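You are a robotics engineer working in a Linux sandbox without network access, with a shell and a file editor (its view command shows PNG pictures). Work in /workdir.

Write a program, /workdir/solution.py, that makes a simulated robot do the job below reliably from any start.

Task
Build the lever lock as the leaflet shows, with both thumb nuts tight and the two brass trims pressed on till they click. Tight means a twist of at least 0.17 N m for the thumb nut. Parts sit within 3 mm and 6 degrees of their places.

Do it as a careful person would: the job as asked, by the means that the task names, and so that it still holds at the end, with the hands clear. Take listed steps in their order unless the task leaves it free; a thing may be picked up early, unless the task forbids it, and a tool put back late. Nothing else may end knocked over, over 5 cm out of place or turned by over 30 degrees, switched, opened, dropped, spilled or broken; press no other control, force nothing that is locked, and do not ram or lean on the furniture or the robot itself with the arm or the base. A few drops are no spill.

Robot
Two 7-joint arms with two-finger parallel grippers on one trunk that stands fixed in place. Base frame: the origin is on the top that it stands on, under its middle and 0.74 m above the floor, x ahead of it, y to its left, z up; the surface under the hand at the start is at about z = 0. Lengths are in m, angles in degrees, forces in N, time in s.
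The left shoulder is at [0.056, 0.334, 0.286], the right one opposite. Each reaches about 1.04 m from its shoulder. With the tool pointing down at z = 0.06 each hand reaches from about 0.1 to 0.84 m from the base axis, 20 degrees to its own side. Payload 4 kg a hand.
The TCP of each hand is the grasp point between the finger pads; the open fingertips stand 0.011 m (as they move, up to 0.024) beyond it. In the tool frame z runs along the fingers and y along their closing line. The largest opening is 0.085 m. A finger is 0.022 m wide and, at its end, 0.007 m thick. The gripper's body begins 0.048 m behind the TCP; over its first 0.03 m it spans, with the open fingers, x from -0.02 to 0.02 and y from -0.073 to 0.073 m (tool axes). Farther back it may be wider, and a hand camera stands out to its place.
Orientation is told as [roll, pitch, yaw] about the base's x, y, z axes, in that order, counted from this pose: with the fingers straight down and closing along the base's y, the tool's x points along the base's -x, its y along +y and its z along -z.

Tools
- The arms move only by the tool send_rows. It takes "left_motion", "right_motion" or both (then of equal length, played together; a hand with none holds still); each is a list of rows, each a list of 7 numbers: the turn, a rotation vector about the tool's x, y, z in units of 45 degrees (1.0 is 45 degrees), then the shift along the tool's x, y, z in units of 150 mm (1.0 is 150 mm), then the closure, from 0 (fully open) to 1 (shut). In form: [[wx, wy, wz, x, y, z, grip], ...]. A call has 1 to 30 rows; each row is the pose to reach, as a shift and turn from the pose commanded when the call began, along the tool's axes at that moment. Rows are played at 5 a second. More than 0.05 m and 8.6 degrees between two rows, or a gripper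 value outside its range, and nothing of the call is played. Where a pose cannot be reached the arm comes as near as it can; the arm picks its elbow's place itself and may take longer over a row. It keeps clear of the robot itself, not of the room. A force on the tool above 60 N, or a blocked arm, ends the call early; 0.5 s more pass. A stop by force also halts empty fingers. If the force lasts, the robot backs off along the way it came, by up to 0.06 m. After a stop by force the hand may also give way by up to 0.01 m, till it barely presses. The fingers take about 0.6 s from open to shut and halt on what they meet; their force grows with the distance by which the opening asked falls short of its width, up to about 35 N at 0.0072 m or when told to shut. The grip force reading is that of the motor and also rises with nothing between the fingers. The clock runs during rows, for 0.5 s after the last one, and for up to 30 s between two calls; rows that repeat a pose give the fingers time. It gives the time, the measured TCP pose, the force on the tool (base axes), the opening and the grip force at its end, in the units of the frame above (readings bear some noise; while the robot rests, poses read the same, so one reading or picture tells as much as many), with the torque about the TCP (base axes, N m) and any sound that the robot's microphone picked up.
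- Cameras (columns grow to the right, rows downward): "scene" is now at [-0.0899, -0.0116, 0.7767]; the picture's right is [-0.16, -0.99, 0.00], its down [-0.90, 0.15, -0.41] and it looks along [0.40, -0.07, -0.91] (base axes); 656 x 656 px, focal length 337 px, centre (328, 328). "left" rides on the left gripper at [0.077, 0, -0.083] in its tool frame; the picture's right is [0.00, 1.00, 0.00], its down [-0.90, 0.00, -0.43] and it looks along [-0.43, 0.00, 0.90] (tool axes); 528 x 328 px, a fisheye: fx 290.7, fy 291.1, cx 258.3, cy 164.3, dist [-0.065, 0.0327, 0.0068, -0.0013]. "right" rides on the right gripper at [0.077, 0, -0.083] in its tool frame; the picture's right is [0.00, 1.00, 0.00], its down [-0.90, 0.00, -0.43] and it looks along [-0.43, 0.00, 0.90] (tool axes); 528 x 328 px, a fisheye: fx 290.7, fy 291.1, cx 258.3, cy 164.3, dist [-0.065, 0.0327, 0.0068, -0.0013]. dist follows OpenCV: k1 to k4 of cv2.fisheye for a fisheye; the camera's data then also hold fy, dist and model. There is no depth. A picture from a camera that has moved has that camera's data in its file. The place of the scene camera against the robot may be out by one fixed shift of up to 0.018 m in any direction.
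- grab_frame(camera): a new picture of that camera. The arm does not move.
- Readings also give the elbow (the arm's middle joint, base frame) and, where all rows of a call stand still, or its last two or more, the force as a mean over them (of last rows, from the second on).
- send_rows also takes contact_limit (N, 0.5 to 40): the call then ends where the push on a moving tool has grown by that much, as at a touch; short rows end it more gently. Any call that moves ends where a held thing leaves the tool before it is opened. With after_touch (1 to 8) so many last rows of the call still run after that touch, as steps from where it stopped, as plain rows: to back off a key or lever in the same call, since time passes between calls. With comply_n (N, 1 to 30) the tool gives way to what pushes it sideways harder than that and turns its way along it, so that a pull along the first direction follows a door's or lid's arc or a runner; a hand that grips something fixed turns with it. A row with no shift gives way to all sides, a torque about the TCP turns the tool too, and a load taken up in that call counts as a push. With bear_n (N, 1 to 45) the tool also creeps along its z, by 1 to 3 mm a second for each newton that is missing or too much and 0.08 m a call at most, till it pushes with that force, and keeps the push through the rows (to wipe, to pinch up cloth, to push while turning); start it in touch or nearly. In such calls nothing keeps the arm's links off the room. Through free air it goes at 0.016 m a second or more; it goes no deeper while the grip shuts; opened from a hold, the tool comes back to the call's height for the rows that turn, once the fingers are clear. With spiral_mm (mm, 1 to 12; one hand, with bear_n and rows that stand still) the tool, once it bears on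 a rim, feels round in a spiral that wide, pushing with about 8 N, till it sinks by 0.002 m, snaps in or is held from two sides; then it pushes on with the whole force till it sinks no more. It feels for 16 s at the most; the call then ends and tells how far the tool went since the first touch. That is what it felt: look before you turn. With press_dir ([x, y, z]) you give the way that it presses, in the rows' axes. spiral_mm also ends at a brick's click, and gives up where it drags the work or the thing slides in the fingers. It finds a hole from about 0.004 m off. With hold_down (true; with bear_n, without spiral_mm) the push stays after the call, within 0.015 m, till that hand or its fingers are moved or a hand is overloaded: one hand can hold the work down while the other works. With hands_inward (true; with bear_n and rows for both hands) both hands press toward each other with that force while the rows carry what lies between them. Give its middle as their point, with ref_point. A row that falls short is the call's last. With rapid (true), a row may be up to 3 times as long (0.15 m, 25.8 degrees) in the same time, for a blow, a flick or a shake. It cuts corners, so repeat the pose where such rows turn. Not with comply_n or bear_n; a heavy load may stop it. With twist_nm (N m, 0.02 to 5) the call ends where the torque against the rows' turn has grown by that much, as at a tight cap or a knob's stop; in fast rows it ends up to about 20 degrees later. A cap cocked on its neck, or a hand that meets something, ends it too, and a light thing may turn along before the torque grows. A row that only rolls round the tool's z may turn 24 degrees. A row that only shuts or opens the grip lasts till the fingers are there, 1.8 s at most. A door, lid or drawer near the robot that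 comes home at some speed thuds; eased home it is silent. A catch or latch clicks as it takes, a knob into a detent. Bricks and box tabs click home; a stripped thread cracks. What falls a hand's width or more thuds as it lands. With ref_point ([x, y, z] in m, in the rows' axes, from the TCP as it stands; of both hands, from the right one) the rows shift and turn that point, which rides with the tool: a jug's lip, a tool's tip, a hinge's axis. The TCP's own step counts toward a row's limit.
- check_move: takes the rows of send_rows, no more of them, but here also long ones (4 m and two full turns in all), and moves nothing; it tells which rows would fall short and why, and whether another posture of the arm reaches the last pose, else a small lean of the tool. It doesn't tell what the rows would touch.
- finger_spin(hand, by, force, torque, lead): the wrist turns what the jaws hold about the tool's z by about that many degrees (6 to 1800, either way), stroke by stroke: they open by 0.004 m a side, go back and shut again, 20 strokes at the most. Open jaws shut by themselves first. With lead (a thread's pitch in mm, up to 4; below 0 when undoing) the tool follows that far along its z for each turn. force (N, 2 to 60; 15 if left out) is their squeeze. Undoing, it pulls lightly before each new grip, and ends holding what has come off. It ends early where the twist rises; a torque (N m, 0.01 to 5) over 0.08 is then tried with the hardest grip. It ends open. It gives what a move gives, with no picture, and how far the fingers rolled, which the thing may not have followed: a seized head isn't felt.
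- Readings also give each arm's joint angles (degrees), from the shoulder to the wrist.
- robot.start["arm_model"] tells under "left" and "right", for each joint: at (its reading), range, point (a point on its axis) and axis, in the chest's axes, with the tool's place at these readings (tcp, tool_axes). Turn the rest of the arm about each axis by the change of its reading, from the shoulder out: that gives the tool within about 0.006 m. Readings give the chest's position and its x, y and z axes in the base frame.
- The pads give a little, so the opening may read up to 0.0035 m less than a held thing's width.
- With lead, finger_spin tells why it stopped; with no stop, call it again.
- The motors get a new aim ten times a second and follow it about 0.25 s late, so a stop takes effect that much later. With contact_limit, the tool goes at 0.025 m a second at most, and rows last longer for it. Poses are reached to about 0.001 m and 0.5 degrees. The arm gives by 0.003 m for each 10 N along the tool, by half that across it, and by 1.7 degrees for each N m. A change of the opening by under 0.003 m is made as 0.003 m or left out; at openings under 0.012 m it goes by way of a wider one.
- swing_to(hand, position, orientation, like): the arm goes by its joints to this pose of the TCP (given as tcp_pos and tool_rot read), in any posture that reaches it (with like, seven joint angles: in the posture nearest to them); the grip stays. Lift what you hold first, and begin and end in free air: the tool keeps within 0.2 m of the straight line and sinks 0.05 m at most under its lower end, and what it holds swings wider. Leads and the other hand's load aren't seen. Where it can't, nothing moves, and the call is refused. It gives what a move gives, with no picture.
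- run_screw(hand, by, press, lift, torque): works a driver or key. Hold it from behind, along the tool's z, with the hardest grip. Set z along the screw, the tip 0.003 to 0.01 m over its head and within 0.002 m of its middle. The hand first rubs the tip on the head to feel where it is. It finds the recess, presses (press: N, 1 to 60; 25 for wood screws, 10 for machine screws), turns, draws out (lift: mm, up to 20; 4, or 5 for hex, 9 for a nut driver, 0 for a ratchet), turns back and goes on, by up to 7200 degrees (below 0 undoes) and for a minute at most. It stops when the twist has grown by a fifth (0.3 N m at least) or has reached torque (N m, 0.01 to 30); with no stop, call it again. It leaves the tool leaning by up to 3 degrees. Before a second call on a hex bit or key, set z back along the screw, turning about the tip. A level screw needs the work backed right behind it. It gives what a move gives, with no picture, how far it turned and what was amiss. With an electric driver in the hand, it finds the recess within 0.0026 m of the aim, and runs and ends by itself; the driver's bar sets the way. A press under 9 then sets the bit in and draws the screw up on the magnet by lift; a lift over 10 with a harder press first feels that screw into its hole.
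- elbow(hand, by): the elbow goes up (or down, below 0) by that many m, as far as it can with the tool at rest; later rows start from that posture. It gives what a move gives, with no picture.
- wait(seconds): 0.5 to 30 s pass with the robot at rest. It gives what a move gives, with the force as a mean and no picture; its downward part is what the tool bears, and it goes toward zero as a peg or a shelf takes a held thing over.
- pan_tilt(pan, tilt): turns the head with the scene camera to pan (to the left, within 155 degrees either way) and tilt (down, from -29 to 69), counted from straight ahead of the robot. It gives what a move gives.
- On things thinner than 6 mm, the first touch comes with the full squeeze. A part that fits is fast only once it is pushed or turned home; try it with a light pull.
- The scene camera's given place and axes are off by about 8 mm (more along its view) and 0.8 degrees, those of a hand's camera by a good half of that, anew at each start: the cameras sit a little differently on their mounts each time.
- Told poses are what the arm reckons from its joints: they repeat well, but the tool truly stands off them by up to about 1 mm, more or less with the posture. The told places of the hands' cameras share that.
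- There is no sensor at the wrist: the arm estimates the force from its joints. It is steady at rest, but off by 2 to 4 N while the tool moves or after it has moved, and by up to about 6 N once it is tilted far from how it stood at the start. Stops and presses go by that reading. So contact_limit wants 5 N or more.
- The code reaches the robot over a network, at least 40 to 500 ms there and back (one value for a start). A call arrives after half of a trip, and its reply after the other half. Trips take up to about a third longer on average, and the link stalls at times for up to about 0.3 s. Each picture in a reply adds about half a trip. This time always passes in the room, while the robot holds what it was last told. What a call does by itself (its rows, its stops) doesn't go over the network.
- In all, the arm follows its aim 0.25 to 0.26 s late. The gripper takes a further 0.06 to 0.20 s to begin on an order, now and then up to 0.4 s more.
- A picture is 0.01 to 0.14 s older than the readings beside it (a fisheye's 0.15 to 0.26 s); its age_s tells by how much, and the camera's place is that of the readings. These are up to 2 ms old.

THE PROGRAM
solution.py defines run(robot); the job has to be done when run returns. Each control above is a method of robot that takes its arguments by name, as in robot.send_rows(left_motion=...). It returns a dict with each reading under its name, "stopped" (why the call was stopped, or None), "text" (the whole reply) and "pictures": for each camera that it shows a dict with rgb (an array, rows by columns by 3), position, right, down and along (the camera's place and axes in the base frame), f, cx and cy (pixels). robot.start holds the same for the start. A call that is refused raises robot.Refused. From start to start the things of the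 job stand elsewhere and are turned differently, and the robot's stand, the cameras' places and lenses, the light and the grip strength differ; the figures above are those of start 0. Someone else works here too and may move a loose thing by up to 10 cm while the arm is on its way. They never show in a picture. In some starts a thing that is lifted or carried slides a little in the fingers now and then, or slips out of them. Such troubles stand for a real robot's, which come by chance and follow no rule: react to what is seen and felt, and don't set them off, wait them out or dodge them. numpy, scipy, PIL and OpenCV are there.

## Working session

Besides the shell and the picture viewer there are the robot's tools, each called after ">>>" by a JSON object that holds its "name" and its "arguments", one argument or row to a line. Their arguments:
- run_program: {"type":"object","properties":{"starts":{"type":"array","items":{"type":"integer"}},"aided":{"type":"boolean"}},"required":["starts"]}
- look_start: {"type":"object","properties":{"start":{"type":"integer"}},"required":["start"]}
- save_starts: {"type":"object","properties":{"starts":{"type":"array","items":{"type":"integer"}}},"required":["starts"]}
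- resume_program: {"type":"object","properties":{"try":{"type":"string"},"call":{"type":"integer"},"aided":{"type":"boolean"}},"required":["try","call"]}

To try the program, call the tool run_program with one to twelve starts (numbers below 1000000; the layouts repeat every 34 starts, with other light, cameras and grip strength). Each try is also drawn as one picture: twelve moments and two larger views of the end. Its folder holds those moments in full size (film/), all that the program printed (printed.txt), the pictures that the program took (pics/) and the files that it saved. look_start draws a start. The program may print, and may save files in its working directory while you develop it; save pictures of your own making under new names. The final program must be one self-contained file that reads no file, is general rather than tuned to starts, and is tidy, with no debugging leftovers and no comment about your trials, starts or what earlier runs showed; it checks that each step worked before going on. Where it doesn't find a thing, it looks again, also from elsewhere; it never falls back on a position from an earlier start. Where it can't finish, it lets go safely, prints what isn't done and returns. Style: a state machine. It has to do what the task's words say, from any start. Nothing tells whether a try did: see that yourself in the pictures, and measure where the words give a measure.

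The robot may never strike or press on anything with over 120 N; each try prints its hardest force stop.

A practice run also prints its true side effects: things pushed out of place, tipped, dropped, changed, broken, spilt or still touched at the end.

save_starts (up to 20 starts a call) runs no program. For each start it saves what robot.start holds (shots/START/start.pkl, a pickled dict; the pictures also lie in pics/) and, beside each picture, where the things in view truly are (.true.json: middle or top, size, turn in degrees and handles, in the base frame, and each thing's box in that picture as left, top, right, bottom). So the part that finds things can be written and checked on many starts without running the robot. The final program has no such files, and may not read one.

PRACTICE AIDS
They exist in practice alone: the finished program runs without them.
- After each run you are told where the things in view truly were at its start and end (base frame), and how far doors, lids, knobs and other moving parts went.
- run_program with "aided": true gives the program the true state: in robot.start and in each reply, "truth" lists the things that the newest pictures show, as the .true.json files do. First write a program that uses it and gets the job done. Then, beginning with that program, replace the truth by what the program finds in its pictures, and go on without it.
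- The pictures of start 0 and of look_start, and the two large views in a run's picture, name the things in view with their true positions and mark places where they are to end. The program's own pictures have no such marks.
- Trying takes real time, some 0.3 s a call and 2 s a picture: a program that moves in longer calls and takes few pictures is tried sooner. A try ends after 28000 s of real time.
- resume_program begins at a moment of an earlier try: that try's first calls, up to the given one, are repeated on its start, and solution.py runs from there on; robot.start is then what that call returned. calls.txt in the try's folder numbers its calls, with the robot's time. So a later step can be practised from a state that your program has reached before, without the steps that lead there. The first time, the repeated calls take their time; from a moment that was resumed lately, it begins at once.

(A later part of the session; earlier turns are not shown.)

```bash
cd /workdir && cat src/40_finding.py src/50_limb.py
```

```text
# ----------------------------------------------------------------------------------------------
# Finding things in pictures
# ----------------------------------------------------------------------------------------------

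def case_guesses(picture):
    """Poses at which the picture may show the case, the likeliest first."""
    tiles = np.array(list(itertools.product(range(-100, 900, 130), range(-900, 950, 130), [0])), float)
    tiles = tiles[picture.inside(picture.project(tiles), 10)]
    found = [match(picture, CASE_OUTLINE, [planar(*tile, yaw) for yaw in range(0, 180, 6)], 75)[0] for tile in tiles]
    guesses = []
    for _, pose in sorted(found, key=lambda item: -item[0])[:5]:
        for flip in (0, 180):
            near = match(picture, CASE, [pose @ turn(z=flip + yaw) for yaw in (-3, 0, 3)], 12)[0][1]
            near = fit([picture], CASE, near, [10, 10, 3, 0, 0, 10])
            guesses.append((agreement(picture, CASE, near) + 0.15 * paper_behind(picture, near), near))
    return sorted(guesses, key=lambda item: -item[0])


def paper_behind(picture, case):
    """How bright the picture is where the leaflet stands behind a case in this pose, from 0 to 1."""
    x, z = np.meshgrid(np.linspace(-180, 180, 19), np.linspace(10, 150, 8))
    pixels = picture.project(apply(case, np.dstack([x, LEAFLET_FOOT + z * np.tan(LEAFLET_SLOPE), z])))
    return float(np.median(picture.sample(pixels).min(2))) / 255


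def locate(picture, shape, poses, radius, tint=None, others=(), step=10.0, tries=3):
    """The likeliest few poses of a thing that lies within `radius` of one of these, which are `step` degrees apart."""
    found = []
    for score, pose in match(picture, shape, poses, radius, tint)[:tries]:
        if score < 0.45 and len(poses) > 1 and tint is not None:
            break
        middle = apply(pose, shape.points.mean(0))
        about = [planar(*middle, yaw) @ shift(*-middle) @ pose for yaw in np.array([-0.4, -0.2, 0, 0.2, 0.4]) * step]
        pose = match(picture, shape, about, 6, tint)[0][1] if step else pose
        found.append(fit([picture], shape, pose, [2, 2, 0, 0, 0, 3], shift(*middle), others))
    return found


def large_things(picture, shape):
    """Poses at which a large flat thing may lie anywhere in the picture."""
    rough = match(picture.levelled, shape, [planar(*picture.eye[:2], 0, yaw) for yaw in range(0, 360, 5)], 330)
    return [locate(picture, shape, [pose @ turn(z=flip) for flip in (0, 180)], 20, step=8, tries=1)[0] for _, pose in rough[:2]]


def patches(picture, colour):
    """Points on the bench where the picture shows patches of this colour, the clearest first."""
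    thinnest = np.ones([int({"coil": 3, "steel": 7}.get(colour, 4) / picture.grain) + 1] * 2)
    smooth = cv2.GaussianBlur(cv2.morphologyEx(picture.tint(colour), cv2.MORPH_OPEN, thinnest), (0, 0), 3 / picture.grain)
    rows, columns = np.nonzero((smooth == cv2.dilate(smooth, np.ones((5, 5)))) & (smooth > 0.25))
    order = np.argsort(-smooth[rows, columns])
    points, kept = picture.on_plane(np.c_[columns, rows][order].astype(float), 12), np.zeros((0, 3))
    for point in points[length(points - picture.eye) < 480]:
        if np.all(length(kept - point) > 18):
            kept = np.r_[kept, [point]]
    return kept


def likeness(picture, kind, pose, others=()):
    """How well the picture bears out a part in this pose, by its edges and its colour: 0 to 1."""
    shown = picture.shows(apply(pose, kind.shape.points[::4]), others).mean()
    edges = agreement(picture, kind.shape, pose, others)
    if kind in BOARDS:
        top = np.dstack(np.meshgrid(*np.linspace(kind.shape.low, kind.shape.high, 12)[1:-1, :2].T, BOARD))
        red, _, blue = np.moveaxis(picture.sample(picture.project(apply(pose, top))), 2, 0)
        edges *= np.interp(np.mean(red > 1.25 * blue), (0.2, 0.5), (0.5, 1.05))
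    if shown < 0.3 or kind.colour is None or kind is KEY:
        return (1.5 if kind is KEY else 1.3) * edges * min(1.0, 0.2 + shown)
    body, tint = picture.silhouette(kind.shape, pose), picture.tint(kind.colour)
    rim = int(2 * picture.focal[0] / length(pose[:3, 3] - picture.eye)) + 1
    around = cv2.dilate(body, None, iterations=2 * rim) > cv2.dilate(body, None, iterations=rim // 2)
    colour = tint[body > 0].mean() - (0.5 if kind is FOLLOWER else 1) * tint[around].mean()
    return float(colour if kind is SPRING else (edges + colour) / 2) * min(1.0, 0.2 + shown)


class Part:
    """A part as it was last seen, from where, and how sure that sighting is."""

    def __init__(self, kind, pose, worth=1.0, eye=None):
        self.kind, self.pose, self.worth = kind, pose, worth
        self.eye = self.middle + 200 * UP if eye is None else eye

    @property
    def distance(self):
        return length(self.eye - self.middle)

    def seated(self, height):
        """The pose on the same line of sight in which the part rests at this height."""
        ray = self.eye - self.middle
        return shift(*ray * (height - apply(self.pose, self.kind.shape.points)[:, 2].min()) / ray[2]) @ self.pose

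    @property
    def middle(self):
        return apply(self.pose, self.kind.middle)

    @property
    def points(self):
        return apply(self.pose, self.kind.shape.points[::3])

    def covers(self, picture, point):
        """Whether the picture shows this part where it would show the point."""
        return Delaunay(picture.project(self.points)).find_simplex(picture.project(point)) >= 0

    def overlaps(self, other):
        if length(self.middle - other.middle) > self.kind.radius + other.kind.radius:
            return False
        if (self.kind in BOARDS and other.kind.colour) or (other.kind in BOARDS and self.kind.colour):
            return False
        return any(np.mean(Delaunay(a.points[:, :2]).find_simplex(b.points[:, :2]) >= 0) > 0.2
                   for a, b in ((self, other), (other, self)))


class Bench:
    """What is known of the bench: the case with the parts fitted so far, the boards and the loose parts."""

    SURE, DOUBTFUL = 0.55, 0.3

    def __init__(self, case, room):
        self.case, self.room = case, room
        self.fitted, self.loose = [], []

    @property
    def wanted(self):
        return BOARDS + [kind for kind, _ in STEPS[len(self.fitted):]]

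    def of_kind(self, *kinds):
        return [part for part in self.loose if part.kind in kinds]

    def missing(self):
        """The kinds of which not all parts have been seen for sure."""
        sure = [part.kind for part in self.loose if part.worth > self.SURE]
        return [kind for kind in dict.fromkeys(self.wanted) if sure.count(kind) < self.wanted.count(kind)]

    def lock(self):
        """The case and the fitted parts, as shapes with their poses."""
        return [(CASE, self.case), *((kind.shape, self.case @ place) for kind, place in self.fitted)]

    def ours(self, points):
        """Which points lie on this kit's share of the bench."""
        x, y, _ = np.moveaxis(apply(self.room.back, points), -1, 0)
        return (x > -500) & (x < 410) & (y > -365) & (self.room.workplace(points) > -5) & (self.room.robot(points) > 0)

    def in_case(self, points):
        return np.all(np.abs(apply(inverse(self.case), points)[..., :2]) < (85, 73), -1)

    def support(self, kind, eye, point):
        """The heights at which a part seen from the eye in line with the point may rest, the likeliest first."""
        for board in self.of_kind(*BOARDS):
            top, shape = 2 * BOARD if board.kind is LEVER_BOARD and kind in LEVERS else BOARD, board.kind.shape
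            share = (top + kind.middle[2] - point[2]) / (eye[2] - point[2])
            local = apply(inverse(board.pose), point + (eye - point) * share)
            inside = min(*(local - shape.low)[:2], *(shape.high - local)[:2])
            if inside > -4:
                return [top] if inside > 4 else [top, 0]
        return [0]

    def share_shown(self, picture, part):
        points = part.points[::5]
        tall = [(other.kind.shape, other.pose) for other in self.of_kind(KNOB) if not other.overlaps(part)]
        return np.mean(picture.shows(points, [(CASE, self.case), *tall]) & self.room.in_sight(picture.eye, points, picture.balls))

    def rate(self, picture, kind, pose):
        part = Part(kind, pose, 0.0, picture.eye)
        if self.ours(part.points).mean() > 0.6 and self.in_case(part.points).mean() < 0.3:
            clear = self.room.in_sight(picture.eye, part.points[::5], picture.balls).mean()
            part.worth = likeness(picture, kind, pose, [(CASE, self.case)]) * (1 + clear) / 2
        return part

    def track(self, picture, part):
        """The part as the picture shows it, if it has hardly moved."""
        kind = part.kind
        if kind is KEY and tilt_of(part.pose) < 20 and self.of_kind(KEY_BOARD):
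            pose = self.of_kind(KEY_BOARD)[0].pose @ KEY_STAND
            return self.rate(picture, KEY, fit([picture], KEY.shape, pose, [0.5, 0.5, 0, 0, 0, 1]))
        tint = picture.tint(kind.colour) if kind.colour else None
        pose = locate(picture, kind.shape, [part.pose], 6, tint, [(CASE, self.case)], step=8 if kind.radius > 30 else 20)[0]
        return self.rate(picture, kind, pose)

    def recognise(self, picture, kind, point):
        """The part of this kind that best explains the patch at the point."""
        found = [Part(kind, np.eye(4), 0.0)]
        for height, (rank, rest) in itertools.product(self.support(kind, picture.eye, point), enumerate(kind.rests)):
            turns = kind.turns if abs(rest[2, 2]) > 0.99 else 1
            yaws = np.arange(0, 360 / turns, 15 if kind.radius < 25 else 10) if turns < ROUND else [0]
            middle = picture.on_plane(picture.project(point), height + apply(rest, kind.middle)[2])
            poses = [planar(*middle[:2], height, yaw) @ rest for yaw in yaws]
            for pose in locate(picture, kind.shape, poses, kind.radius, picture.tint(kind.colour), [(CASE, self.case)],
                               step=12 * (turns < ROUND), tries=2):
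                found.append(self.rate(picture, kind, pose))
                found[-1].worth -= 0.05 * (rank > 0)
        return max(found, key=lambda part: part.worth)

    def search(self, picture, kinds):
        """Adds the parts of these kinds that the picture shows in places not yet accounted for."""
        for kind in kinds:
            if kind.colour is None:
                self.add([self.rate(picture, kind, pose) for pose in large_things(picture, kind.shape)])
        if KEY in kinds and self.of_kind(KEY_BOARD):
            self.add([self.track(picture, Part(KEY, KEY_STAND))])
        for colour in COLOURS:
            if any(kind.colour == colour and kind is not KEY for kind in kinds):
                alike = [kind for kind in dict.fromkeys(self.wanted) if kind.colour == colour and kind is not KEY]
                points = patches(picture, colour)
                points = points[self.ours(points) & ~self.in_case(points) & picture.shows(points, [(CASE, self.case)])]
                for point in points[self.room.in_sight(picture.eye, points, picture.balls)][:12]:
                    sure = [part for part in self.loose if part.worth > self.SURE and part.kind not in BOARDS]
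                    if not any(part.covers(picture, point) for part in sure):
                        self.add([self.recognise(picture, kind, point) for kind in alike])

    def add(self, sightings):
        """Keeps the surest sightings that do not overlap, as many of each kind as are wanted."""
        sightings, self.loose = self.loose + sightings, []
        for part in sorted(sightings, key=lambda part: -part.worth):
            room = self.wanted.count(part.kind) > len(self.of_kind(part.kind))
            if room and part.worth > self.DOUBTFUL and not any(part.overlaps(other) for other in self.loose):
                self.loose.append(part)

    def observe(self, picture):
        """Checks the known parts that the picture shows, and looks for the missing ones."""
        for part in sorted(self.loose, key=lambda part: part.kind not in BOARDS):
            distance = length(part.middle - picture.eye)
            if distance < max(part.distance, 260) and self.share_shown(picture, part) > 0.85:
                now = self.track(picture, part)
                if now.worth > min(part.worth, self.SURE) and now.distance < part.distance + 40:
                    part.pose, part.worth, part.eye = now.pose, now.worth, now.eye
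                elif now.worth < self.DOUBTFUL + 0.1:
                    part.worth = min(part.worth, self.DOUBTFUL + 0.01)
        sought = []
        while kinds := [kind for kind in self.missing() if kind not in sought]:
            self.search(picture, kinds)
            sought += kinds
        for part in self.loose:
            heights = self.support(part.kind, part.eye, part.middle)
            if part.kind.colour and all(length(part.seated(z) - part.pose).max() > 1 for z in heights):
                part.pose = part.seated(heights[0])


# ----------------------------------------------------------------------------------------------
# The arms' kinematics, and routes that keep clear of the workplace and the robot
# ----------------------------------------------------------------------------------------------

class Trouble(Exception):
    """A step did not go as planned."""


class NoWay(Trouble):
    """No safe motion was found; nothing has been touched."""


def tool_at(point, yaw, lean=0.0):
    """A tool pose that points down; a positive lean tips the wrist toward the hand's camera."""
    return planar(*point, yaw) @ turn(y=-lean) @ DOWN


def between(start, end, share):
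    pose = start @ turn(*rotation_vector(inverse(start) @ end) * share)
    pose[:3, 3] = start[:3, 3] + (end[:3, 3] - start[:3, 3]) * share
    return pose


def zyz(rotation, flipped):
    """Three angles about z, y and z again; `flipped` picks the set whose middle angle is negative."""
    r, sign = rotation, -1 if flipped else 1
    return np.degrees([np.arctan2(sign * r[1, 2], sign * r[0, 2]), sign * np.arccos(np.clip(r[2, 2], -1, 1)),
                       np.arctan2(sign * r[2, 1], -sign * r[2, 0])])


class Limb:
    """One arm's joints, from the model that the robot tells."""

    def __init__(self, model, chest):
        self.points, self.axes = (np.array(model["point"]) + chest) * 1000, unit(np.array(model["axis"]))
        self.at, self.limit = np.array(model["at"]), np.array(model["range"])[:, 1]
        self.tool = shift(*(np.array(model["tcp"]) + chest) * 1000)
        self.tool[:3, :3] = Rotation.from_matrix(np.array(model["tool_axes"]).T).as_matrix()
        sign = -np.sign(self.axes[0, 2])
        self.signs = np.array([-sign, 1, sign, 1, sign, 1, sign])
        self.shoulder = np.r_[self.points[0, :2], self.points[1, 2]]
        self.upper = abs((self.points[3] - self.points[1]) @ self.axes[2])
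        self.fore = abs((self.points[5] - self.points[3]) @ self.axes[4])
        self.hand = abs((self.tool[:3, 3] - self.points[5]) @ self.axes[6])

    def frames(self, joints):
        """Each joint's point and axis, and the tool's pose."""
        motion, points, axes = np.eye(4), [], []
        for point, axis, angle in zip(self.points, self.axes, joints - self.at):
            points.append(apply(motion, point))
            axes.append(motion[:3, :3] @ axis)
            step = turn(*axis * angle)
            step[:3, 3] = point - step[:3, :3] @ point
            motion = motion @ step
        return np.array(points), np.array(axes), motion @ self.tool

    def bearing(self, point):
        return float(np.degrees(np.arctan2(*(point[:2] - self.shoulder[:2])[::-1])))

    def bend(self, tool):
        """The elbow's angle for this tool pose; 0 or 180 where it is out of reach."""
        span = length(tool[:3, 3] - self.hand * tool[:3, 2] - self.shoulder)
        cosine = (span ** 2 - self.upper ** 2 - self.fore ** 2) / (2 * self.upper * self.fore)
        return float(np.degrees(np.arccos(np.clip(cosine, -1, 1))))

    def sketch(self, tool, swivel=0.0, flipped=False):
        """Rough joint angles for the pose, with the elbow swung aside by `swivel` from straight up."""
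        bend = self.bend(tool)
        way = unit(tool[:3, 3] - self.hand * tool[:3, 2] - self.shoulder)
        up = turn(*way * swivel)[:3, :3] @ unit(UP - way * way[2])
        rise = np.arctan2(self.fore * np.sin(np.radians(bend)), self.upper + self.fore * np.cos(np.radians(bend)))
        z, y = np.cos(rise) * way + np.sin(rise) * up, np.cross(up, way)
        upper = np.c_[np.cross(y, z), y, z]
        shoulder = min(zyz(upper, False), zyz(upper, True), key=lambda angles: abs(angles[2]))
        wrist = zyz((upper @ turn(y=bend)[:3, :3]).T @ (tool @ turn(z=180))[:3, :3], flipped)
        return np.r_[shoulder, bend, wrist] * self.signs

    def solve(self, joints, tool):
        """The joint angles next to the given ones that reach the pose."""
        for _ in range(3):
            points, axes, now = self.frames(joints)
            slopes = np.r_[np.radians(np.cross(axes, now[:3, 3] - points)).T, 5 * axes.T]
            error = np.r_[tool[:3, 3] - now[:3, 3], 5 * rotation_vector(tool @ inverse(now))]
            joints = joints + slopes.T @ np.linalg.solve(slopes @ slopes.T + 0.01 * np.eye(6), error)
        return joints

    def easy(self, joints):
        """Whether the posture keeps away from the joints' ends and from a straight elbow or wrist."""
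        within = np.all(np.abs(joints) <= self.limit - (10, 5, 10, 2.5, 10, 5, 12))
        return bool(within and joints[3] >= 22 and abs(joints[5]) >= 14)


# Balls (x, y, z, radius) round the hand, in the tool's axes; the last three stand for the fingers.
HAND_BALLS = np.array([(0, 0, -260, 48), (0, 0, -210, 45), (0, 0, -160, 43), (0, 0, -115, 42),
                       (58, 22, -155, 30), (58, -22, -155, 30), (80, 0, -100, 22), (-42, 0, -102, 26),
                       (0, 50, -75, 26), (0, -50, -75, 26), (0, 48, -15, 30), (0, -48, -15, 30), (0, 0, 0, 26)])
TRAVEL_HEIGHT = 110
LEAFLET_FOOT, LEAFLET_SLOPE, LEAFLET_TOP, WALL = 228, np.radians(30), 262, 440


def hand_balls(tool, load=NO_LOAD):
    balls = np.r_[HAND_BALLS, load]
    return np.c_[apply(tool, balls[:, :3]), balls[:, 3]]


def arm_balls(limb, joints, load=NO_LOAD):
    """Balls round the upper arm (the first seven), the forearm (the next five), the hand and its load."""
    points, _, tool = limb.frames(joints)
    return np.r_[np.c_[np.linspace(points[1], points[3], 7), np.full(7, 58)],
                 np.c_[np.linspace(points[3], points[5], 6)[1:], np.full(5, 54)], hand_balls(tool, load)]


def ball_gap(first, second):
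    return float((cdist(first[:, :3], second[:, :3]) - first[:, 3:] - second[:, 3]).min())


def raised(tool, load=NO_LOAD, height=TRAVEL_HEIGHT + 4):
    """The pose straight above this one from which hand and load pass over all that lies on the bench."""
    balls = hand_balls(tool, load)
    return shift(z=max(0.0, height - (balls[:, 2] - balls[:, 3]).min())) @ tool


def corner(*gaps):
    """The distance from a corner, given the distances from its faces."""
    return length(np.maximum(np.stack(gaps, -1), 0)) + np.minimum(np.max(gaps, 0), 0)


class Room:
    """What stands round the case (wall, leaflets, the neighbours' kits) and the robot's fixed parts."""

    def __init__(self, case, limbs):
        self.back = inverse(case)
        self.posts = [((0, 0), 24, 900), ((0, 0), 49, 45), ((0, 0), 36, 100), *((limb.shoulder[:2], 50, 300) for limb in limbs)]

    def workplace(self, points):
        """Each point's distance from the workplace's fixed things."""
        x, y, z = np.moveaxis(apply(self.back, points), -1, 0)
        before = (LEAFLET_FOOT - y) * np.cos(LEAFLET_SLOPE) + z * np.sin(LEAFLET_SLOPE)
        beside = np.min([np.abs(x - 2) - 218, 425 - x, x + 620], 0)
        leaflets = corner(np.maximum(before, z - LEAFLET_TOP), beside)
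        return np.min([WALL - y, leaflets, corner(410 - x, z - 50), corner(x + 560, z - 130)], 0)

    def robot(self, points):
        """Each point's distance from the arms' feet and from the trunk with its plate and leaning mast."""
        x, y, z = np.moveaxis(points, -1, 0)
        plate = corner(np.abs(x + 19) - 92, np.abs(y) - 27, np.abs(z - 100) - 7)
        mast = corner(np.hypot(x + 0.28 * (z - 106), y) - 22, 100 - z)
        return np.min([plate, mast, *(corner(length(points[..., :2] - place) - radius, z - top)
                                      for place, radius, top in self.posts)], 0)

    def in_sight(self, eye, points, balls):
        """Which points are hidden from the eye neither by the room nor by the robot."""
        rays = np.linspace(points, eye, 30)[1:-5]
        gaps = [self.robot(rays), self.workplace(rays), *(length(rays - ball[:3]) - ball[3] for ball in balls)]
        return np.min(gaps, (0, 1)) > 0

    def gap(self, balls):
        """An arm's least distance from the room, the robot's fixed parts and itself."""
        centres, radii = balls[:, :3], balls[:, 3]
        return min((self.workplace(centres) - radii).min(), (self.robot(centres[3:]) - radii[3:]).min(),
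                   ball_gap(balls[:5], balls[12:]))

    def stance(self, limb, tools, gap=4.0):
        """Postures along the tool poses, taken one after the other; None if there are no easy, clear ones."""
        for swivel, flipped in itertools.product((0, 12, -12, 25, -25, 40, -40), (False, True)):
            if not all(limb.easy(limb.sketch(tool, swivel, flipped)) for tool in (tools[-1], tools[0])):
                continue
            path = [limb.solve(limb.sketch(tools[0], swivel, flipped), tools[0])]
            for start, end in zip(tools, tools[1:]):
                path += [limb.solve(path[-1], between(start, end, 0.5))]
                path += [limb.solve(path[-1], end)]
            if all(limb.easy(joints) and self.gap(arm_balls(limb, joints)[:-3]) >= gap for joints in path):
                return path
        return None

    def route(self, limb, start, goal, load=NO_LOAD, other=None):
        """Postures to swing through from start to goal, and the balls swept; None if there is no way."""
        def gap(balls):
            return min(self.gap(balls), np.inf if other is None else ball_gap(balls, other) - 20,
                       (balls[:, 2] - balls[:, 3]).min() - TRAVEL_HEIGHT + 20)

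        ends = [gap(arm_balls(limb, joints, load)) - 2 for joints in (start, goal)]
        for stops in sorted(self._detours(limb, start, goal), key=lambda way: np.abs(np.diff(way, axis=0)).max(1).sum()):
            legs = [np.linspace(a, b, int(np.abs(b - a).max() / 5) + 3) for a, b in zip(stops, stops[1:])]
            swept = []
            for joints in np.concatenate(legs):
                swept.append(arm_balls(limb, joints, load))
                nearness = [length(joints - end) / 3 for end in (start, goal)]
                if gap(swept[-1]) < min(15, *np.add(ends, nearness)):
                    break
            else:
                return [joints for a, b in zip(stops, stops[1:]) for joints in self._hops(limb, a, b)], np.concatenate(swept)
        return None

    @staticmethod
    def tucked(limb, joints, radius, height):
        """The posture with the hand upright at this radius and height, facing the way that these joints do."""
        bearing = np.radians(limb.bearing(limb.frames(joints)[0][5]))
        point = [*limb.shoulder[:2] + radius * np.array([np.cos(bearing), np.sin(bearing)]), height]
        return np.r_[limb.sketch(tool_at(point, 0))[:6], joints[6]]

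    def _detours(self, limb, start, goal):
        yield [start, goal]
        radii = [length(limb.frames(joints)[0][5, :2] - limb.shoulder[:2]) for joints in (start, goal)]
        for radius, height in itertools.product((None, 420, 300, 220, 170), (200, 340)):
            a, b = (self.tucked(limb, joints, radius or min(own, 620), height) for joints, own in zip((start, goal), radii))
            yield from ([start, (a + b) / 2, goal], [start, a, goal], [start, b, goal], [start, a, b, goal])

    def _hops(self, limb, start, goal):
        """Splits a swing until the tool keeps near the straight line and hardly tilts in each part."""
        middle = (start + goal) / 2
        a, b, c = (limb.frames(joints)[2][:3, 3] for joints in (start, middle, goal))
        if length(b - (a + c) / 2) < 120 and b[2] > min(a[2], c[2]) - 25:
            return [goal]
        return self._hops(limb, start, middle) + self._hops(limb, middle, goal)
```

```bash
cd /workdir && cat src/60_arm.py src/65_views.py src/70_planning.py
```

```text
# ----------------------------------------------------------------------------------------------
# The robot's controls
# ----------------------------------------------------------------------------------------------

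class Arm:
    def __init__(self, cell, side):
        self.cell, self.side = cell, side
        self.limb = Limb(cell.reading["arm_model"][side], np.array(cell.reading["chest position"]))
        self.aim, self.asked_opening = self.tool, WIDE
        self.mount, self.frames = CAMERA_MOUNT, []
        self.load = NO_LOAD
        self.lens = self.picture(cell.reading["pictures"][side])

    def read(self, name):
        return np.array(self.cell.reading[f"{self.side}_{name}"], float)

    @property
    def tool(self):
        pose = shift(*self.read("tcp_pos") * 1000)
        pose[:3, :3] = Rotation.from_euler("xyz", self.read("tool_rot"), degrees=True).as_matrix()
        return pose @ DOWN

    @property
    def opening(self):
        return float(self.read("width")) * 1000

    @property
    def joints(self):
        return self.read("joint angles")

    @property
    def balls(self):
        return arm_balls(self.limb, self.joints, self.load)

    def play(self, poses, opening=None, **options):
        """Plays one row for each pose; tells why the call was stopped, if it was."""
        if opening is not None:
            self.asked_opening = opening
        closure = float(np.clip(1 - self.asked_opening / WIDE, 0, 1))
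        steps = [inverse(self.aim) @ pose for pose in poses]
        rows = [[*(rotation_vector(step) / 45).tolist(), *(step[:3, 3] / 150).tolist(), closure] for step in steps]
        reply = self.cell.call("send_rows", **{f"{self.side}_motion": rows}, **options)
        astray = length(self.tool[:3, 3] - poses[-1][:3, 3]) > 15 or {"bear_n", "comply_n"} & set(options)
        self.aim = self.tool if reply["stopped"] or astray else poses[-1]
        return reply["stopped"]

    def move(self, target, opening=None, step=45.0, rest=0, **options):
        """Goes straight to the target, `step` mm a row."""
        start, change = self.aim, inverse(self.aim) @ target
        count = int(max(length(change[:3, 3]) / step, length(rotation_vector(change)) / 8)) + 1
        poses = [between(start, target, (row + 1) / count) for row in range(count)] + [target] * rest
        for first in range(0, len(poses), 30):
            stopped = self.play(poses[first:first + 30], opening, **options)
            if stopped:
                return stopped
        return None

    def swing(self, joints, tool=None):
        tool = self.limb.frames(joints)[2] if tool is None else tool
        angles = Rotation.from_matrix((tool @ DOWN)[:3, :3]).as_euler("xyz", degrees=True)
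        reply = self.cell.call("swing_to", hand=self.side, position=(tool[:3, 3] / 1000).tolist(),
                               orientation=angles.tolist(), like=joints.tolist())
        self.aim = self.tool if reply["stopped"] else tool
        if reply["stopped"]:
            raise Trouble(f"the {self.side} arm was stopped on its way: {reply['stopped']}")

    def rise(self):
        above = raised(self.aim, self.load)
        if above[2, 3] > self.aim[2, 3] + 3:
            self.move(above, step=25)

    def picture(self, frame):
        """The frame as a picture from this hand; the first ones with open fingers also place the camera."""
        if self.opening > WIDE - 0.6 and len(self.frames) < 8:
            mount, worth = measure_mount([*self.frames, frame], self.mount if self.frames else None)
            if worth > 0.62:
                self.mount, self.frames = mount, [*self.frames, frame]
        picture = Picture(frame, self.side, self.tool, self.opening)
        picture.pose = self.tool @ self.mount
        return picture

    def look(self):
        time.sleep(0.3)
        return self.picture(self.cell.call("grab_frame", camera=self.side)["pictures"][self.side])


class Cell:
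    """The robot with both arms, in its room."""

    def __init__(self, robot):
        self.robot, self.reading = robot, robot.start
        self.arms = [Arm(self, side) for side in ("left", "right")]
        self.room = None

    def call(self, name, **arguments):
        try:
            reply = getattr(self.robot, name)(**arguments)
        except self.robot.Refused as refusal:
            raise NoWay(f"{name} was refused: {refusal}") from None
        if "left_tcp_pos" in reply:
            self.reading = reply
        return reply

    def other(self, arm):
        return self.arms[arm is self.arms[0]]

    def travel(self, arm, tools):
        """Takes the hand to the first pose, in a posture from which it can go straight on to the others."""
        path = self.room.stance(arm.limb, tools)
        if path is None:
            raise NoWay(f"the {arm.side} hand does not reach there")
        arm.rise()
        route = self.room.route(arm.limb, arm.joints, path[0], arm.load)
        if route is None:
            raise NoWay(f"the {arm.side} hand finds no way there")
        stops, swept = route
        self.make_way(self.other(arm), np.concatenate([swept, *(arm_balls(arm.limb, joints) for joints in path)]))
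        for joints in stops[:-1]:
            arm.swing(joints)
        arm.swing(stops[-1], tools[0])

    def make_way(self, arm, swept):
        """Parks the arm clear of the swept balls, if it is among them."""
        if ball_gap(arm.balls, swept) > 35:
            return
        arm.rise()
        spots = []
        for bearing, radius, height in itertools.product(range(-160, 161, 16), (200, 300, 420), (340, 460)):
            joints = self.room.tucked(arm.limb, np.r_[bearing, 20, 0, 90, 0, 70, arm.joints[6]], radius, height)
            balls = arm_balls(arm.limb, joints, arm.load)
            gap = ball_gap(balls, swept)
            if gap > 35 and self.room.gap(balls) > 20:
                spots.append((np.abs(joints - arm.joints).max() - 0.4 * min(gap, 250), joints))
        for _, joints in sorted(spots, key=lambda spot: spot[0])[:20]:
            route = self.room.route(arm.limb, arm.joints, joints, arm.load, self.other(arm).balls)
            if route:
                for stop in route[0]:
                    arm.swing(stop)
                return
        raise NoWay(f"the {arm.side} arm cannot make way")


# ----------------------------------------------------------------------------------------------
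# Choosing views of the bench
# ----------------------------------------------------------------------------------------------

class Lookout:
    SIGHT = 450

    def __init__(self, cell):
        self.cell, self.clear = cell, {}
        for arm in cell.arms:
            lens = arm.lens
            hidden = np.max([lens.silhouette(*finger) for finger in lens.fingers], 0)
            self.clear[arm] = cv2.erode(1 - hidden, np.ones((25, 25), np.uint8), borderValue=0).astype(bool)

    def framed(self, arm, tool, spots):
        """Which spots lie near enough, well inside the picture and beside the fingers."""
        local, clear = apply(inverse(tool @ arm.mount), spots), self.clear[arm]
        pixels = np.clip(arm.lens.pixels(local).astype(int), 0, np.array(clear.shape[::-1]) - 1)
        return clear[pixels[:, 1], pixels[:, 0]] & (length(local) < self.SIGHT)

    def shown(self, arm, tool, joints, spots):
        """Which of those are hidden neither by the robot nor by a leaflet."""
        shown = self.framed(arm, tool, spots)
        balls = np.r_[arm_balls(arm.limb, joints)[:12], self.cell.other(arm).balls]
        shown[shown] = self.cell.room.in_sight((tool @ arm.mount)[:3, 3], spots[shown], balls)
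        return shown

    def views(self, spots, height, avoid=()):
        """Arms and tool poses that show the most spots for the least travel, best first."""
        cells = np.unique(np.round(spots[:, :2] / 90), axis=0) * 90
        options = []
        for arm, place, yaw, lean in itertools.product(self.cell.arms, cells, range(0, 360, 30), (-15, 10)):
            ahead = 77 - (height + 83) * np.tan(np.radians(15 + lean))
            tool = tool_at(apply(planar(*place, height, yaw), [ahead, 0, 0]), yaw, lean)
            joints = arm.limb.sketch(tool)
            eye = (tool @ arm.mount)[:3, 3]
            if 22 < joints[3] < 142 and all(length(eye - other) > 70 for other in avoid):
                cost = 1 + np.abs(joints - arm.joints).max() / 120 + 0.2 * (lean > 0)
                options.append((-self.framed(arm, tool, spots).sum() / cost, len(options), cost, arm, tool))
        heapq.heapify(options)
        while options and options[0][0] < 0:
            _, index, cost, arm, tool = heapq.heappop(options)
            if cost is None:
                yield arm, tool
                continue
            path = self.cell.room.stance(arm.limb, [tool], gap=20)
            if path:
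                crowded = ball_gap(arm_balls(arm.limb, path[0]), self.cell.other(arm).balls) < 35
                count = (self.framed(arm, tool, spots) if crowded else self.shown(arm, tool, path[0], spots)).sum()
                heapq.heappush(options, (-count / (cost + crowded), index, None, arm, tool))

    def look(self, spots, height, avoid=()):
        """Takes the best picture of the spots that can be had; gives it with the spots that it shows."""
        for arm, tool in itertools.islice(self.views(spots, height, avoid), 12):
            try:
                self.cell.travel(arm, [tool])
            except NoWay:
                continue
            return arm.look(), self.shown(arm, arm.tool, arm.joints, spots)
        raise NoWay("no camera gets a view of that place")


# ----------------------------------------------------------------------------------------------
# Choosing how to hold a part so that it can be both taken and put in its place
# ----------------------------------------------------------------------------------------------

class Relief:
    """The heights of the things round a spot, each widened by a margin."""

    CELL, HALF = 0.5, 150

    def __init__(self, centre, things):
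        self.corner, size = centre[:2] - self.HALF, int(2 * self.HALF / self.CELL)
        outlines = []
        for shape, pose in things:
            pose = pose @ inverse(shape.drawn)
            for rings, hole in shape.solids:
                rings = apply(pose, rings)
                for band in () if hole else zip(rings, rings[1:]):
                    cells = np.round((np.array(band)[..., :2] - self.corner) / self.CELL * 16).astype(np.int32)
                    flat = cells if abs(pose[2, 2]) > 0.99 else [cv2.convexHull(cells.reshape(-1, 2))]
                    outlines += [(np.array(band)[..., 2].max(), outline) for outline in flat]
        self.maps = {0: np.zeros((size, size), np.float32)}
        for height, outline in sorted(outlines, key=lambda item: item[0]):
            cv2.fillPoly(self.maps[0], [outline], float(height), shift=4)

    def headroom(self, points, margin=0):
        """How far the points could sink before one of them meets something."""
        if margin not in self.maps:
            side = 2 * round(margin / self.CELL) + 1
            self.maps[margin] = cv2.dilate(self.maps[0], cv2.getStructuringElement(cv2.MORPH_ELLIPSE, (side, side)))
        cells = np.clip(((points[:, :2] - self.corner) / self.CELL + 0.5).astype(int), 0, len(self.maps[0]) - 1)
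        return float((points[:, 2] - self.maps[margin][cells[:, 1], cells[:, 0]]).min())


Hold = collections.namedtuple("Hold", "tool width cost")
Stand = collections.namedtuple("Stand", "cost tool opening pose")
Plan = collections.namedtuple("Plan", "cost arm hold take put")


@functools.cache
def holds_of(kind):
    """All ways to hold the part, each with the tool's pose in the part's axes."""
    return [Hold(tool_at(point, yaw + side, lean) @ shift(z=5 - tip_depth(width)), width, cost)
            for point, yaw, width, cost in kind.grips for side in (-90, 90)[:1 + (kind.turns % 2)]
            for lean in (0, *(sign * lean for lean in (5, 10, 15, 20, *range(28, 180, 8)) for sign in (1, -1)))]


def slant(tool):
    return 180 - tilt_of(tool)


class Site:
    """A pose at which a part is to be taken or put, among the things round it."""

    STEEPEST = 55

    def __init__(self, room, kind, pose, things, steepest=STEEPEST):
        self.room, self.kind, self.pose, self.steepest = room, kind, pose, steepest
        self.around, self.own = (Relief(apply(pose, kind.middle), some) for some in (things, [(kind.shape, pose)]))
        self.poses, self.known = pose @ np.array(kind.twins), {}

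    def slants(self, hold):
        """For each of the part's twin poses the tool's pose, and its slant if that is allowed."""
        tools = self.poses @ hold.tool
        slants = np.degrees(np.arccos(np.clip(-tools[:, 2, 2], -1, 1)))
        return tools, np.where((slants <= self.steepest) & (np.abs(tools[:, 2, 1]) < 0.26), slants, np.inf)

    def fingers(self, tool, width):
        """The cost of the cramped room that the fingers have here, and how far to open them; None if they have none."""
        if self.own.headroom(apply(tool, hand_points(width + 1.5))) < 0:
            return None
        for cost, spare, margin in ((0, 10, 3), (0.3, 6, 2.5), (0.8, 4.5, 1.5), (1.6, 4, 0.5), (3, 2, 0)):
            points = apply(tool, hand_points(width, width + spare))
            if self.around.headroom(points, margin) > 0.4 and self.own.headroom(points[-2 * len(FINGER_BODY.points):]) > 0:
                rising = points[::7] + np.array([0, 50, 100])[:, None, None] * UP
                if min(self.room.workplace(rising).min(), self.room.robot(rising).min() - 3) > margin:
                    return cost, width + spare
        return None

    def stand(self, arm, hold):
        """The best way for this arm to stand here with this hold; None if there is none."""
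        key = arm.side, id(hold)
            options = []
            for pose, tool, slanted in zip(self.poses, *self.slants(hold)):
                bend = arm.limb.bend(tool) if np.isfinite(slanted) else 0
                room = self.fingers(tool, hold.width) if 22 < bend < 146 else None
                if room:
                    ease = max(0, 45 - bend) / 15 + max(0, bend - 135) / 10 + abs(arm.limb.sketch(tool)[6]) / 400
                    options.append(Stand(room[0] + ease + slanted / 12, tool, room[1], pose))
            reached = (option for option in sorted(options, key=lambda option: option.cost)
                       if self.room.stance(arm.limb, [raised(option.tool, load_of(self.kind, inverse(hold.tool))), option.tool]))
            self.known[key] = next(reached, None)


def load_of(kind, held):
    """Balls round a part that is held in this pose of the tool's axes."""
    box = np.array(list(itertools.product(*np.linspace(kind.shape.points.min(0), kind.shape.points.max(0), 3).T)))
    return np.c_[apply(held, box), np.full(len(box), 4)]


def best_plan(arms, here, there, limit=np.inf):
    """The cheapest way for one arm to bring the part from one site to the other; None if there is none."""
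    best = None
    floors = [(hold.cost + sum(site.slants(hold)[1].min() for site in (here, there)) / 12, hold) for hold in holds_of(here.kind)]
    for floor, hold in sorted(floors, key=lambda item: item[0]):
        if floor >= limit:
            break
        for arm in arms:
            put = there.stand(arm, hold)
            take = put and here.stand(arm, hold)
            if take and hold.cost + take.cost + put.cost < limit:
                limit = hold.cost + take.cost + put.cost
                best = Plan(limit, arm, hold, take, put)
    return best


class Planner:
    def __init__(self, cell, bench):
        self.arms, self.bench = cell.arms, bench

    def site(self, part, pose, steepest=Site.STEEPEST):
        others = [(other.kind.shape, other.pose) for other in self.bench.loose if other is not part]
        return Site(self.bench.room, part.kind, pose, self.bench.lock() + others, steepest)

    def free_spots(self, part):
        """Places on the bench where the part can be set down, those with most room and nearest the case first."""
        spots = apply(self.bench.case, np.array(list(itertools.product(range(-400, 341, 30), range(-280, 181, 30), [0]))))
        things = [apply(self.bench.case, CASE.points[::5]), *(other.points for other in self.bench.loose if other is not part)]
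        room = self.bench.room
        gaps = np.min([cdist(spots[:, :2], np.concatenate(things)[:, :2]).min(1), room.workplace(spots),
                       room.robot(spots + 100 * UP) - 40], 0) - part.kind.radius
        covered = [Delaunay(points[:, :2]).find_simplex(spots[:, :2]) >= 0 for points in things]
        costs = length(spots - self.bench.case[:3, 3]) - 5 * np.minimum(gaps, 50)
        kept = np.zeros((0, 3))
        for index in np.argsort(costs):
            if gaps[index] > 12 and not np.any(covered, 0)[index] and np.all(length(kept - spots[index]) > 80):
                kept = np.r_[kept, spots[index, None]]
        return kept

    def plan(self, part, goal, steepest=Site.STEEPEST):
        """How to bring the part to its goal, or else to a stop on the way; and whether it is the goal."""
        here, there = self.site(part, part.pose), self.site(part, goal, steepest)
        direct = best_plan(self.arms, here, there)
        best, limit = (direct, True), direct.cost - 5 if direct else np.inf
        for count, spot in enumerate(self.free_spots(part)):
            if limit < 2 or (count > 2 and best[0]):
                break
            for rest, yaw in itertools.product(part.kind.rests, range(0, 360, 45)):
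                if abs(rest[2, 2]) > 0.99 and yaw >= 360 / part.kind.turns:
                    continue
                stop = self.site(part, planar(*spot, yaw) @ rest)
                second = best_plan(self.arms, stop, there, limit)
                first = second and best_plan(self.arms, here, stop, limit - second.cost)
                if first:
                    best, limit = (first, False), first.cost + second.cost - 1
        return best
```

```bash
cd /workdir && cat dev/tools.py dev/t_find.py dev/t_plan.py dev/fake.py dev/r_survey.py dev/r_prof.py
```

```text
import sys, os, glob, pickle, time
sys.path.insert(0,'/workdir/dev')
for _f in sorted(glob.glob('/workdir/src/[1-8]*.py')):
    exec(compile(open(_f).read(),_f,'exec'))
np.set_printoptions(precision=2,suppress=True,linewidth=200)
def load(f,usecam=True):
    p=pickle.load(open(f,'rb'))
    T=np.eye(4); T[:3,:3]=p['R']; T[:3,3]=p['tcp']*1000
    pic=Picture(p,p['hand'],T,p['width']*1000); pic.name=os.path.basename(f)[:-4]
    return pic
def overlay(pic,items,s=4,pad=25,box=None,rot=True,others=()):
    """items: (shape,pose) list -> BGR crop with the model edges drawn"""
    uvs=[]
    for sh,T in items:
        idx,_=pic.visible(sh,T,[o for o in list(items)+list(others) if o[0] is not sh])
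        uvs.append(pic.project(apply(T,sh.points[idx])))
    if box is None:
        a=np.concatenate(uvs); c=(a.min(0)+a.max(0))/2 if len(a) else np.array([260,160])
        if np.ndim(pad): h=np.array(pad)
        else: h=(a.max(0)-a.min(0))/2+pad
        box=[*np.round(c-h).astype(int),*(np.round(c-h).astype(int)+np.round(2*h).astype(int))]
    M=np.array([[s,0,-box[0]*s+(s-1)/2],[0,s,-box[1]*s+(s-1)/2]],float)
    im=cv2.warpAffine(np.ascontiguousarray(pic.rgb[:,:,::-1]),M,(int((box[2]-box[0])*s),int((box[3]-box[1])*s)),flags=cv2.INTER_CUBIC)
    for k,uv in enumerate(uvs):
        for q in uv@M[:,:2].T+M[:,2]:
            cv2.circle(im,tuple(np.round(q*16).astype(int)),10,[(0,255,0),(255,0,255),(0,0,255),(255,255,0)][k%4],-1,cv2.LINE_AA,4)
    if rot: im=cv2.rotate(im,cv2.ROTATE_180)
    cv2.putText(im,getattr(pic,'name',''),(3,14),0,0.5,(0,255,255),1)
    return im
def tile(ims,out,cols=3):
    h=max(i.shape[0] for i in ims); w=max(i.shape[1] for i in ims)
    ims=[cv2.copyMakeBorder(i,0,h-i.shape[0],0,w-i.shape[1],0) for i in ims]
    while len(ims)%cols: ims.append(ims[0]*0)
    cv2.imwrite(out,np.vstack([np.hstack(ims[i:i+cols]) for i in range(0,len(ims),cols)]))
def rectify(pic,T,x0,x1,y0,y1,res=0.1,grid=5):
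    u,v=np.meshgrid(np.arange(x0,x1,res),np.arange(y1,y0,-res))
    m=pic.project(apply(T,np.stack([u,v,0*u],-1))).astype(np.float32)
    im=cv2.remap(np.ascontiguousarray(pic.rgb[:,:,::-1]),m[...,0],m[...,1],cv2.INTER_CUBIC)
    if grid:
        for x in range(int(np.ceil(x0/grid)*grid),int(x1)+1,grid):
            for y in range(int(np.ceil(y0/grid)*grid),int(y1)+1,grid):
                cv2.circle(im,(round((x-x0)/res),round((y1-y)/res)),3 if x==0 and y==0 else 1,(0,0,255) if x%10==0 and y%10==0 else (0,255,0),-1)
            if x%10==0: cv2.putText(im,str(x),(round((x-x0)/res)-8,im.shape[0]-3),0,0.4,(255,255,0),1)
        for y in range(int(np.ceil(y0/10)*10),int(y1)+1,10): cv2.putText(im,str(y),(1,round((y1-y)/res)+4),0,0.4,(255,255,0),1)
    cv2.putText(im,getattr(pic,'name',''),(30,14),0,0.5,(0,255,255),1)
    return im
def mount(x): return shift(77,0,-83)@nudge(x)@shift(-77,0,83)@MOUNT0
MOUNT0=np.eye(4); MOUNT0[:3,:3]=np.array([[0,1,0],[-.9026,0,-.4305],[-.4305,0,.9026]]).T; MOUNT0[:3,3]=[77,0,-83]
def survey(k):
    f=sorted(glob.glob(f'/workdir/runs/*_start{k}/survey.pkl'))[-1]; d=pickle.load(open(f,'rb')); pics=[]
    for q in d['pics']:
        p=Picture.__new__(Picture); p.__dict__.update(q); p.image=p.rgb.astype(np.float32)
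        p.balls=NO_LOAD; p.tints={}; p.fingers=[(FINGER,pose) for pose in finger_poses(p.tool,p.opening)]; p.pose=p.tool@d['mounts'][p.camera]; pics.append(p)
    return pics,d['case']
def truth(k):
    import json
    return json.load(open(glob.glob(f'/workdir/shots/{k%34}/pics/*scene.true.json')[0]))['things']
SURVEYS=[0,2,4,33,35,37]+list(range(39,67))
NAMES={'latch bolt':LATCH,'latch spring':SPRING,'latch follower':FOLLOWER,'snib slide':SNIB,'dead bolt':DEAD_BOLT,'key barrel':BARREL,'spacer sleeve':SLEEVE,'clear lock plate':COVER,'spindle knob':KNOB,'lever key':KEY,'thumb nut':NUT,'knob rose':ROUND_TRIM,**{l.name+' plate':l for l in LEVERS}}
def true_poses(k,things=None):
    out=[]
    for t in things or truth(k):
        if t['name'] not in NAMES: print('unknown',t); continue
        K=NAMES[t['name']]
        out.append((K,planar(*np.array(t['centre'])*1000,t['yaw'])@turn(y=t['tilt'])@shift(*-K.middle),t['tilt']))
    return out

def room_of(k,C):
    s=pickle.load(open(f'/workdir/shots/{k%34}/start.pkl','rb'))
    return Room(C,[Limb(s['arm_model'][h],np.array(s['chest position'])) for h in ('left','right')])
exec(open('/workdir/dev/tools.py').read())
def bench_of(k,verbose=True):
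    pics,C=survey(k); C=fit([pics[2]],CASE,C,[3,3,2,.5,.5,3]); C=planar(*C[:2,3],0,yaw_of(C)); b=Bench(C,room_of(k,C)); t0=time.time(); n=[]
    for p in pics[2:]: b.observe(p); n.append(len(b.missing()))
    out=[f'{k}: {time.time()-t0:.0f}s',n,[(p.kind.name,float(round(p.worth,2))) for p in b.loose if p.worth<0.58]]
    for K in set(b.wanted):
        if sum(p.kind is K for p in b.loose)<b.wanted.count(K): out.append('MISSING '+K.name)
    for K,T,t in true_poses(k):
        c=[p for p in b.loose if p.kind is K]
        if c:
            p=min(c,key=lambda p:length(p.middle-apply(T,K.middle))); d=length(p.middle-apply(T,K.middle))
            a=min(length(rotation_vector(inverse(p.pose@tw)@T)) for tw in K.twins) if t<20 else abs(tilt_of(p.pose)-t)
            if d>4 or a>(10 if K not in (KNOB,) else 50): out.append(f'BAD {K.name} {d:.0f}mm {a:.0f}deg w{p.worth:.2f}')
    if verbose: print(*out,flush=True)
    pickle.dump(dict(case=C,loose=[(p.kind.name,p.pose,p.worth,p.distance) for p in b.loose]),open(f'/workdir/dev/bench/{k%34}.pkl','wb'))
    return b,pics
if __name__=='__main__':
    for k in (list(map(int,sys.argv[1:])) if sys.argv[1] not in 'ab' else SURVEYS['ab'.index(sys.argv[1])::2]): bench_of(k)
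exec(open('/workdir/dev/tools.py').read())
KINDS={K.name:K for K in [s[0] for s in STEPS]+BOARDS}
class A: pass
def setup(k):
    d=pickle.load(open(f'/workdir/dev/bench/{k}.pkl','rb')); C=d['case']; b=Bench(C,room_of(k,C))
    b.loose=[Part(KINDS[n],T,w) for n,T,w,_ in d['loose']]
    for K,T,t in true_poses(k):
        if K in (SPRING,BARREL,KEY) or (K is KNOB and t<5) or K in LEVERS:
            T=shift(z=-apply(T,K.shape.points)[:,2].min())@T if apply(T,K.shape.points)[:,2].min()<2 else T
            b.loose=[p for p in b.loose if p.kind is not K]+[Part(K,T)]
    s=pickle.load(open(f'/workdir/shots/{k}/start.pkl','rb')); c=A(); c.arms=[]
    for h in ('left','right'):
        a=A(); a.side=h; a.limb=Limb(s['arm_model'][h],np.array(s['chest position'])); c.arms.append(a)
    return c,b
if __name__=='__main__':
  for k in (list(map(int,sys.argv[1:])) if sys.argv[1] not in 'ab' else range('ab'.index(sys.argv[1]),34,2)):
    c,b=setup(k); P=Planner(c,b); out=[]; t0=time.time()
    for K,G in STEPS:
        parts=b.of_kind(K)
        if parts:
            p=parts[0]; txt=''
            for _ in range(3):
                pl,direct=P.plan(p,b.case@shift(z=K.drop)@G,0.1 if K is NUT and os.environ.get('N') else 55)
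                if pl is None: txt+='NONE'; break
                txt+='%s%.0f/%.0f'%(pl.arm.side[0],pl.cost,slant(pl.put.tool))
                if direct: break
                txt+='>'; p.pose=pl.put.pose
            if 'NONE' in txt or '>' in txt or pl.cost>3.5 or len(sys.argv)<3 and sys.argv[1] not in 'ab': out.append(K.name.replace(' lever','')+':'+txt)
            b.loose.remove(p)
        b.fitted.append((K,G))
    print(k,'%.0fs'%(time.time()-t0),*out,flush=True)
# kinematic stand-in for the robot, for testing planners offline
exec(open('/workdir/dev/tools.py').read())
class Fake:
    class Refused(Exception): pass
    def __init__(s,k):
        s.start=pickle.load(open(f'/workdir/shots/{k}/start.pkl','rb')); s.r=dict(s.start); s.t=0; s.log=[]
        s.L={h:Limb(s.start['arm_model'][h],np.array(s.start['chest position'])) for h in ('left','right')}
    def set(s,h,q):
        T=s.L[h].frames(q)[2]; s.r=dict(s.r); s.r[h+'_joint angles']=q; s.r[h+'_tcp_pos']=T[:3,3]/1000
        s.r[h+'_tool_rot']=Rotation.from_matrix((T@DOWN)[:3,:3]).as_euler('xyz',degrees=True); return s.r
    def swing_to(s,hand,position,orientation,like):
        d=np.abs(np.array(like)-s.r[hand+'_joint angles']).max(); s.t+=d/20+0.5; s.log.append((hand[0],round(d)))
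        return s.set(hand,np.array(like))
    def send_rows(s,**k):
        for h in ('left','right'):
            if h+'_motion' in k:
                q=np.array(s.r[h+'_joint angles']); T=s.L[h].frames(q)[2]
                for row in k[h+'_motion']:
                    q=s.L[h].solve(q,T@shift(*np.array(row[3:6])*150)@turn(*np.array(row[:3])*45)); s.t+=0.2
                s.set(h,q)
        s.t+=0.5
        return s.r
    def grab_frame(s,camera): return s.r
CASES=pickle.load(open('/workdir/dev/cases.pkl','rb'))
time.sleep=lambda t:None


def run(robot):
    import pickle
    np.set_printoptions(precision=2,suppress=True,linewidth=200)
    cell=Cell(robot); t0=time.time()
    g=case_guesses(Picture(robot.start['pictures']['scene'],'scene'))
    C=planar(*g[0][1][:2,3],0,yaw_of(g[0][1])); print([round(x[0],2) for x in g[:3]],end=' ')
    cell.room=Room(C,[a.limb for a in cell.arms]); lo=Lookout(cell)
    pics=[]
    def keep(p,name):
        a=[a for a in cell.arms if a.side==p.camera][0]
        d={k:v for k,v in vars(p).items() if k not in('image','fingers','edge_field')}; d['name']=name; pics.append(d)
    for a in cell.arms: keep(a.lens,'start')
    lo.SIGHT=300
    p,sh=lo.look(apply(C,np.array(list(itertools.product((-90,0,90),(-80,0,80),[30])),float)),160); keep(p,'case')
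    near=match(p,CASE,[C@turn(z=y) for y in (-4,-2,0,2,4)],30)[0]
    C=fit([p],CASE,near[1],[5,5,3,.5,.5,3]); print('case %.2f'%agreement(p,CASE,C),C[:3,3].round(1),round(yaw_of(C),1))
    C0=C; C=planar(*C[:2,3],0,yaw_of(C)); cell.room=Room(C,[a.limb for a in cell.arms]); lo.SIGHT=450
    spots=apply(C,np.array(list(itertools.product(range(-480,401,30),range(-300,351,30),[8])),float))
    spots=spots[(cell.room.workplace(spots)>10)&(cell.room.robot(spots)>10)]
    try:
        while len(spots)>8 and len(pics)<14:
            p,sh=lo.look(spots,240); spots=spots[~sh]; keep(p,'view%d'%len(spots))
    except Trouble as e: print('TROUBLE',e)
    pickle.dump(dict(pics=pics,case=C0,start=robot.start,mounts={a.side:a.mount for a in cell.arms}),open('survey.pkl','wb'))


def run(robot):
    np.set_printoptions(precision=1,suppress=True,linewidth=200)
    cell=Cell(robot); C=planar(293,-110,0,-90); cell.room=Room(C,[a.limb for a in cell.arms]); a=cell.arms[1]
    T=C@tool_at((20,-30,140),180)
    cell.travel(a,[T]); p=a.look()
    C=match(p,CASE,[C@turn(z=y) for y in (-2,0,2)],10)[0][1]
    for _ in range(2): C=fit([p],CASE,C,[5,5,3,.5,.5,3])
    print('case',C[:3,3],yaw_of(C),agreement(p,CASE,C))
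    op=10; d=tip_depth(op)
    a.move(C@tool_at((5,-28,80),180),opening=op,rest=2); print('opening',a.opening)
    for depth in (3,8,13,18,22):
        z=RIM-depth+d
        a.move(C@tool_at((5,-27,z),180),step=10,rest=1)
        r=a.move(C@tool_at((5,-50,z),180),step=1,contact_limit=5)
        L=inverse(C)@a.tool
        print(depth,'out',round(56.15+L[1,3]-a.opening/2,1),'z',round(L[2,3]-d,1),a.read('ft_force'),r)
        a.move(C@tool_at((5,-27,z),180),step=10)
    z=RIM-3+d
    a.move(C@tool_at((5,-40,z),180),step=10)
    r=a.move(C@tool_at((5,-60,z),180),step=1,contact_limit=20); print('push',(inverse(C)@a.tool)[:3,3],a.read('ft_force'),r); print(cell.reading['text'][:900])
    a.move(C@tool_at((5,-30,z),180),step=10)
    a.move(T,opening=WIDE,rest=3); p=a.look()
    D=match(p,CASE,[C@turn(z=y) for y in (-2,0,2)],20)[0][1]
    for _ in range(2): D=fit([p],CASE,D,[5,5,3,.5,.5,3])
    print('case',D[:3,3],yaw_of(D),agreement(p,CASE,D))
```

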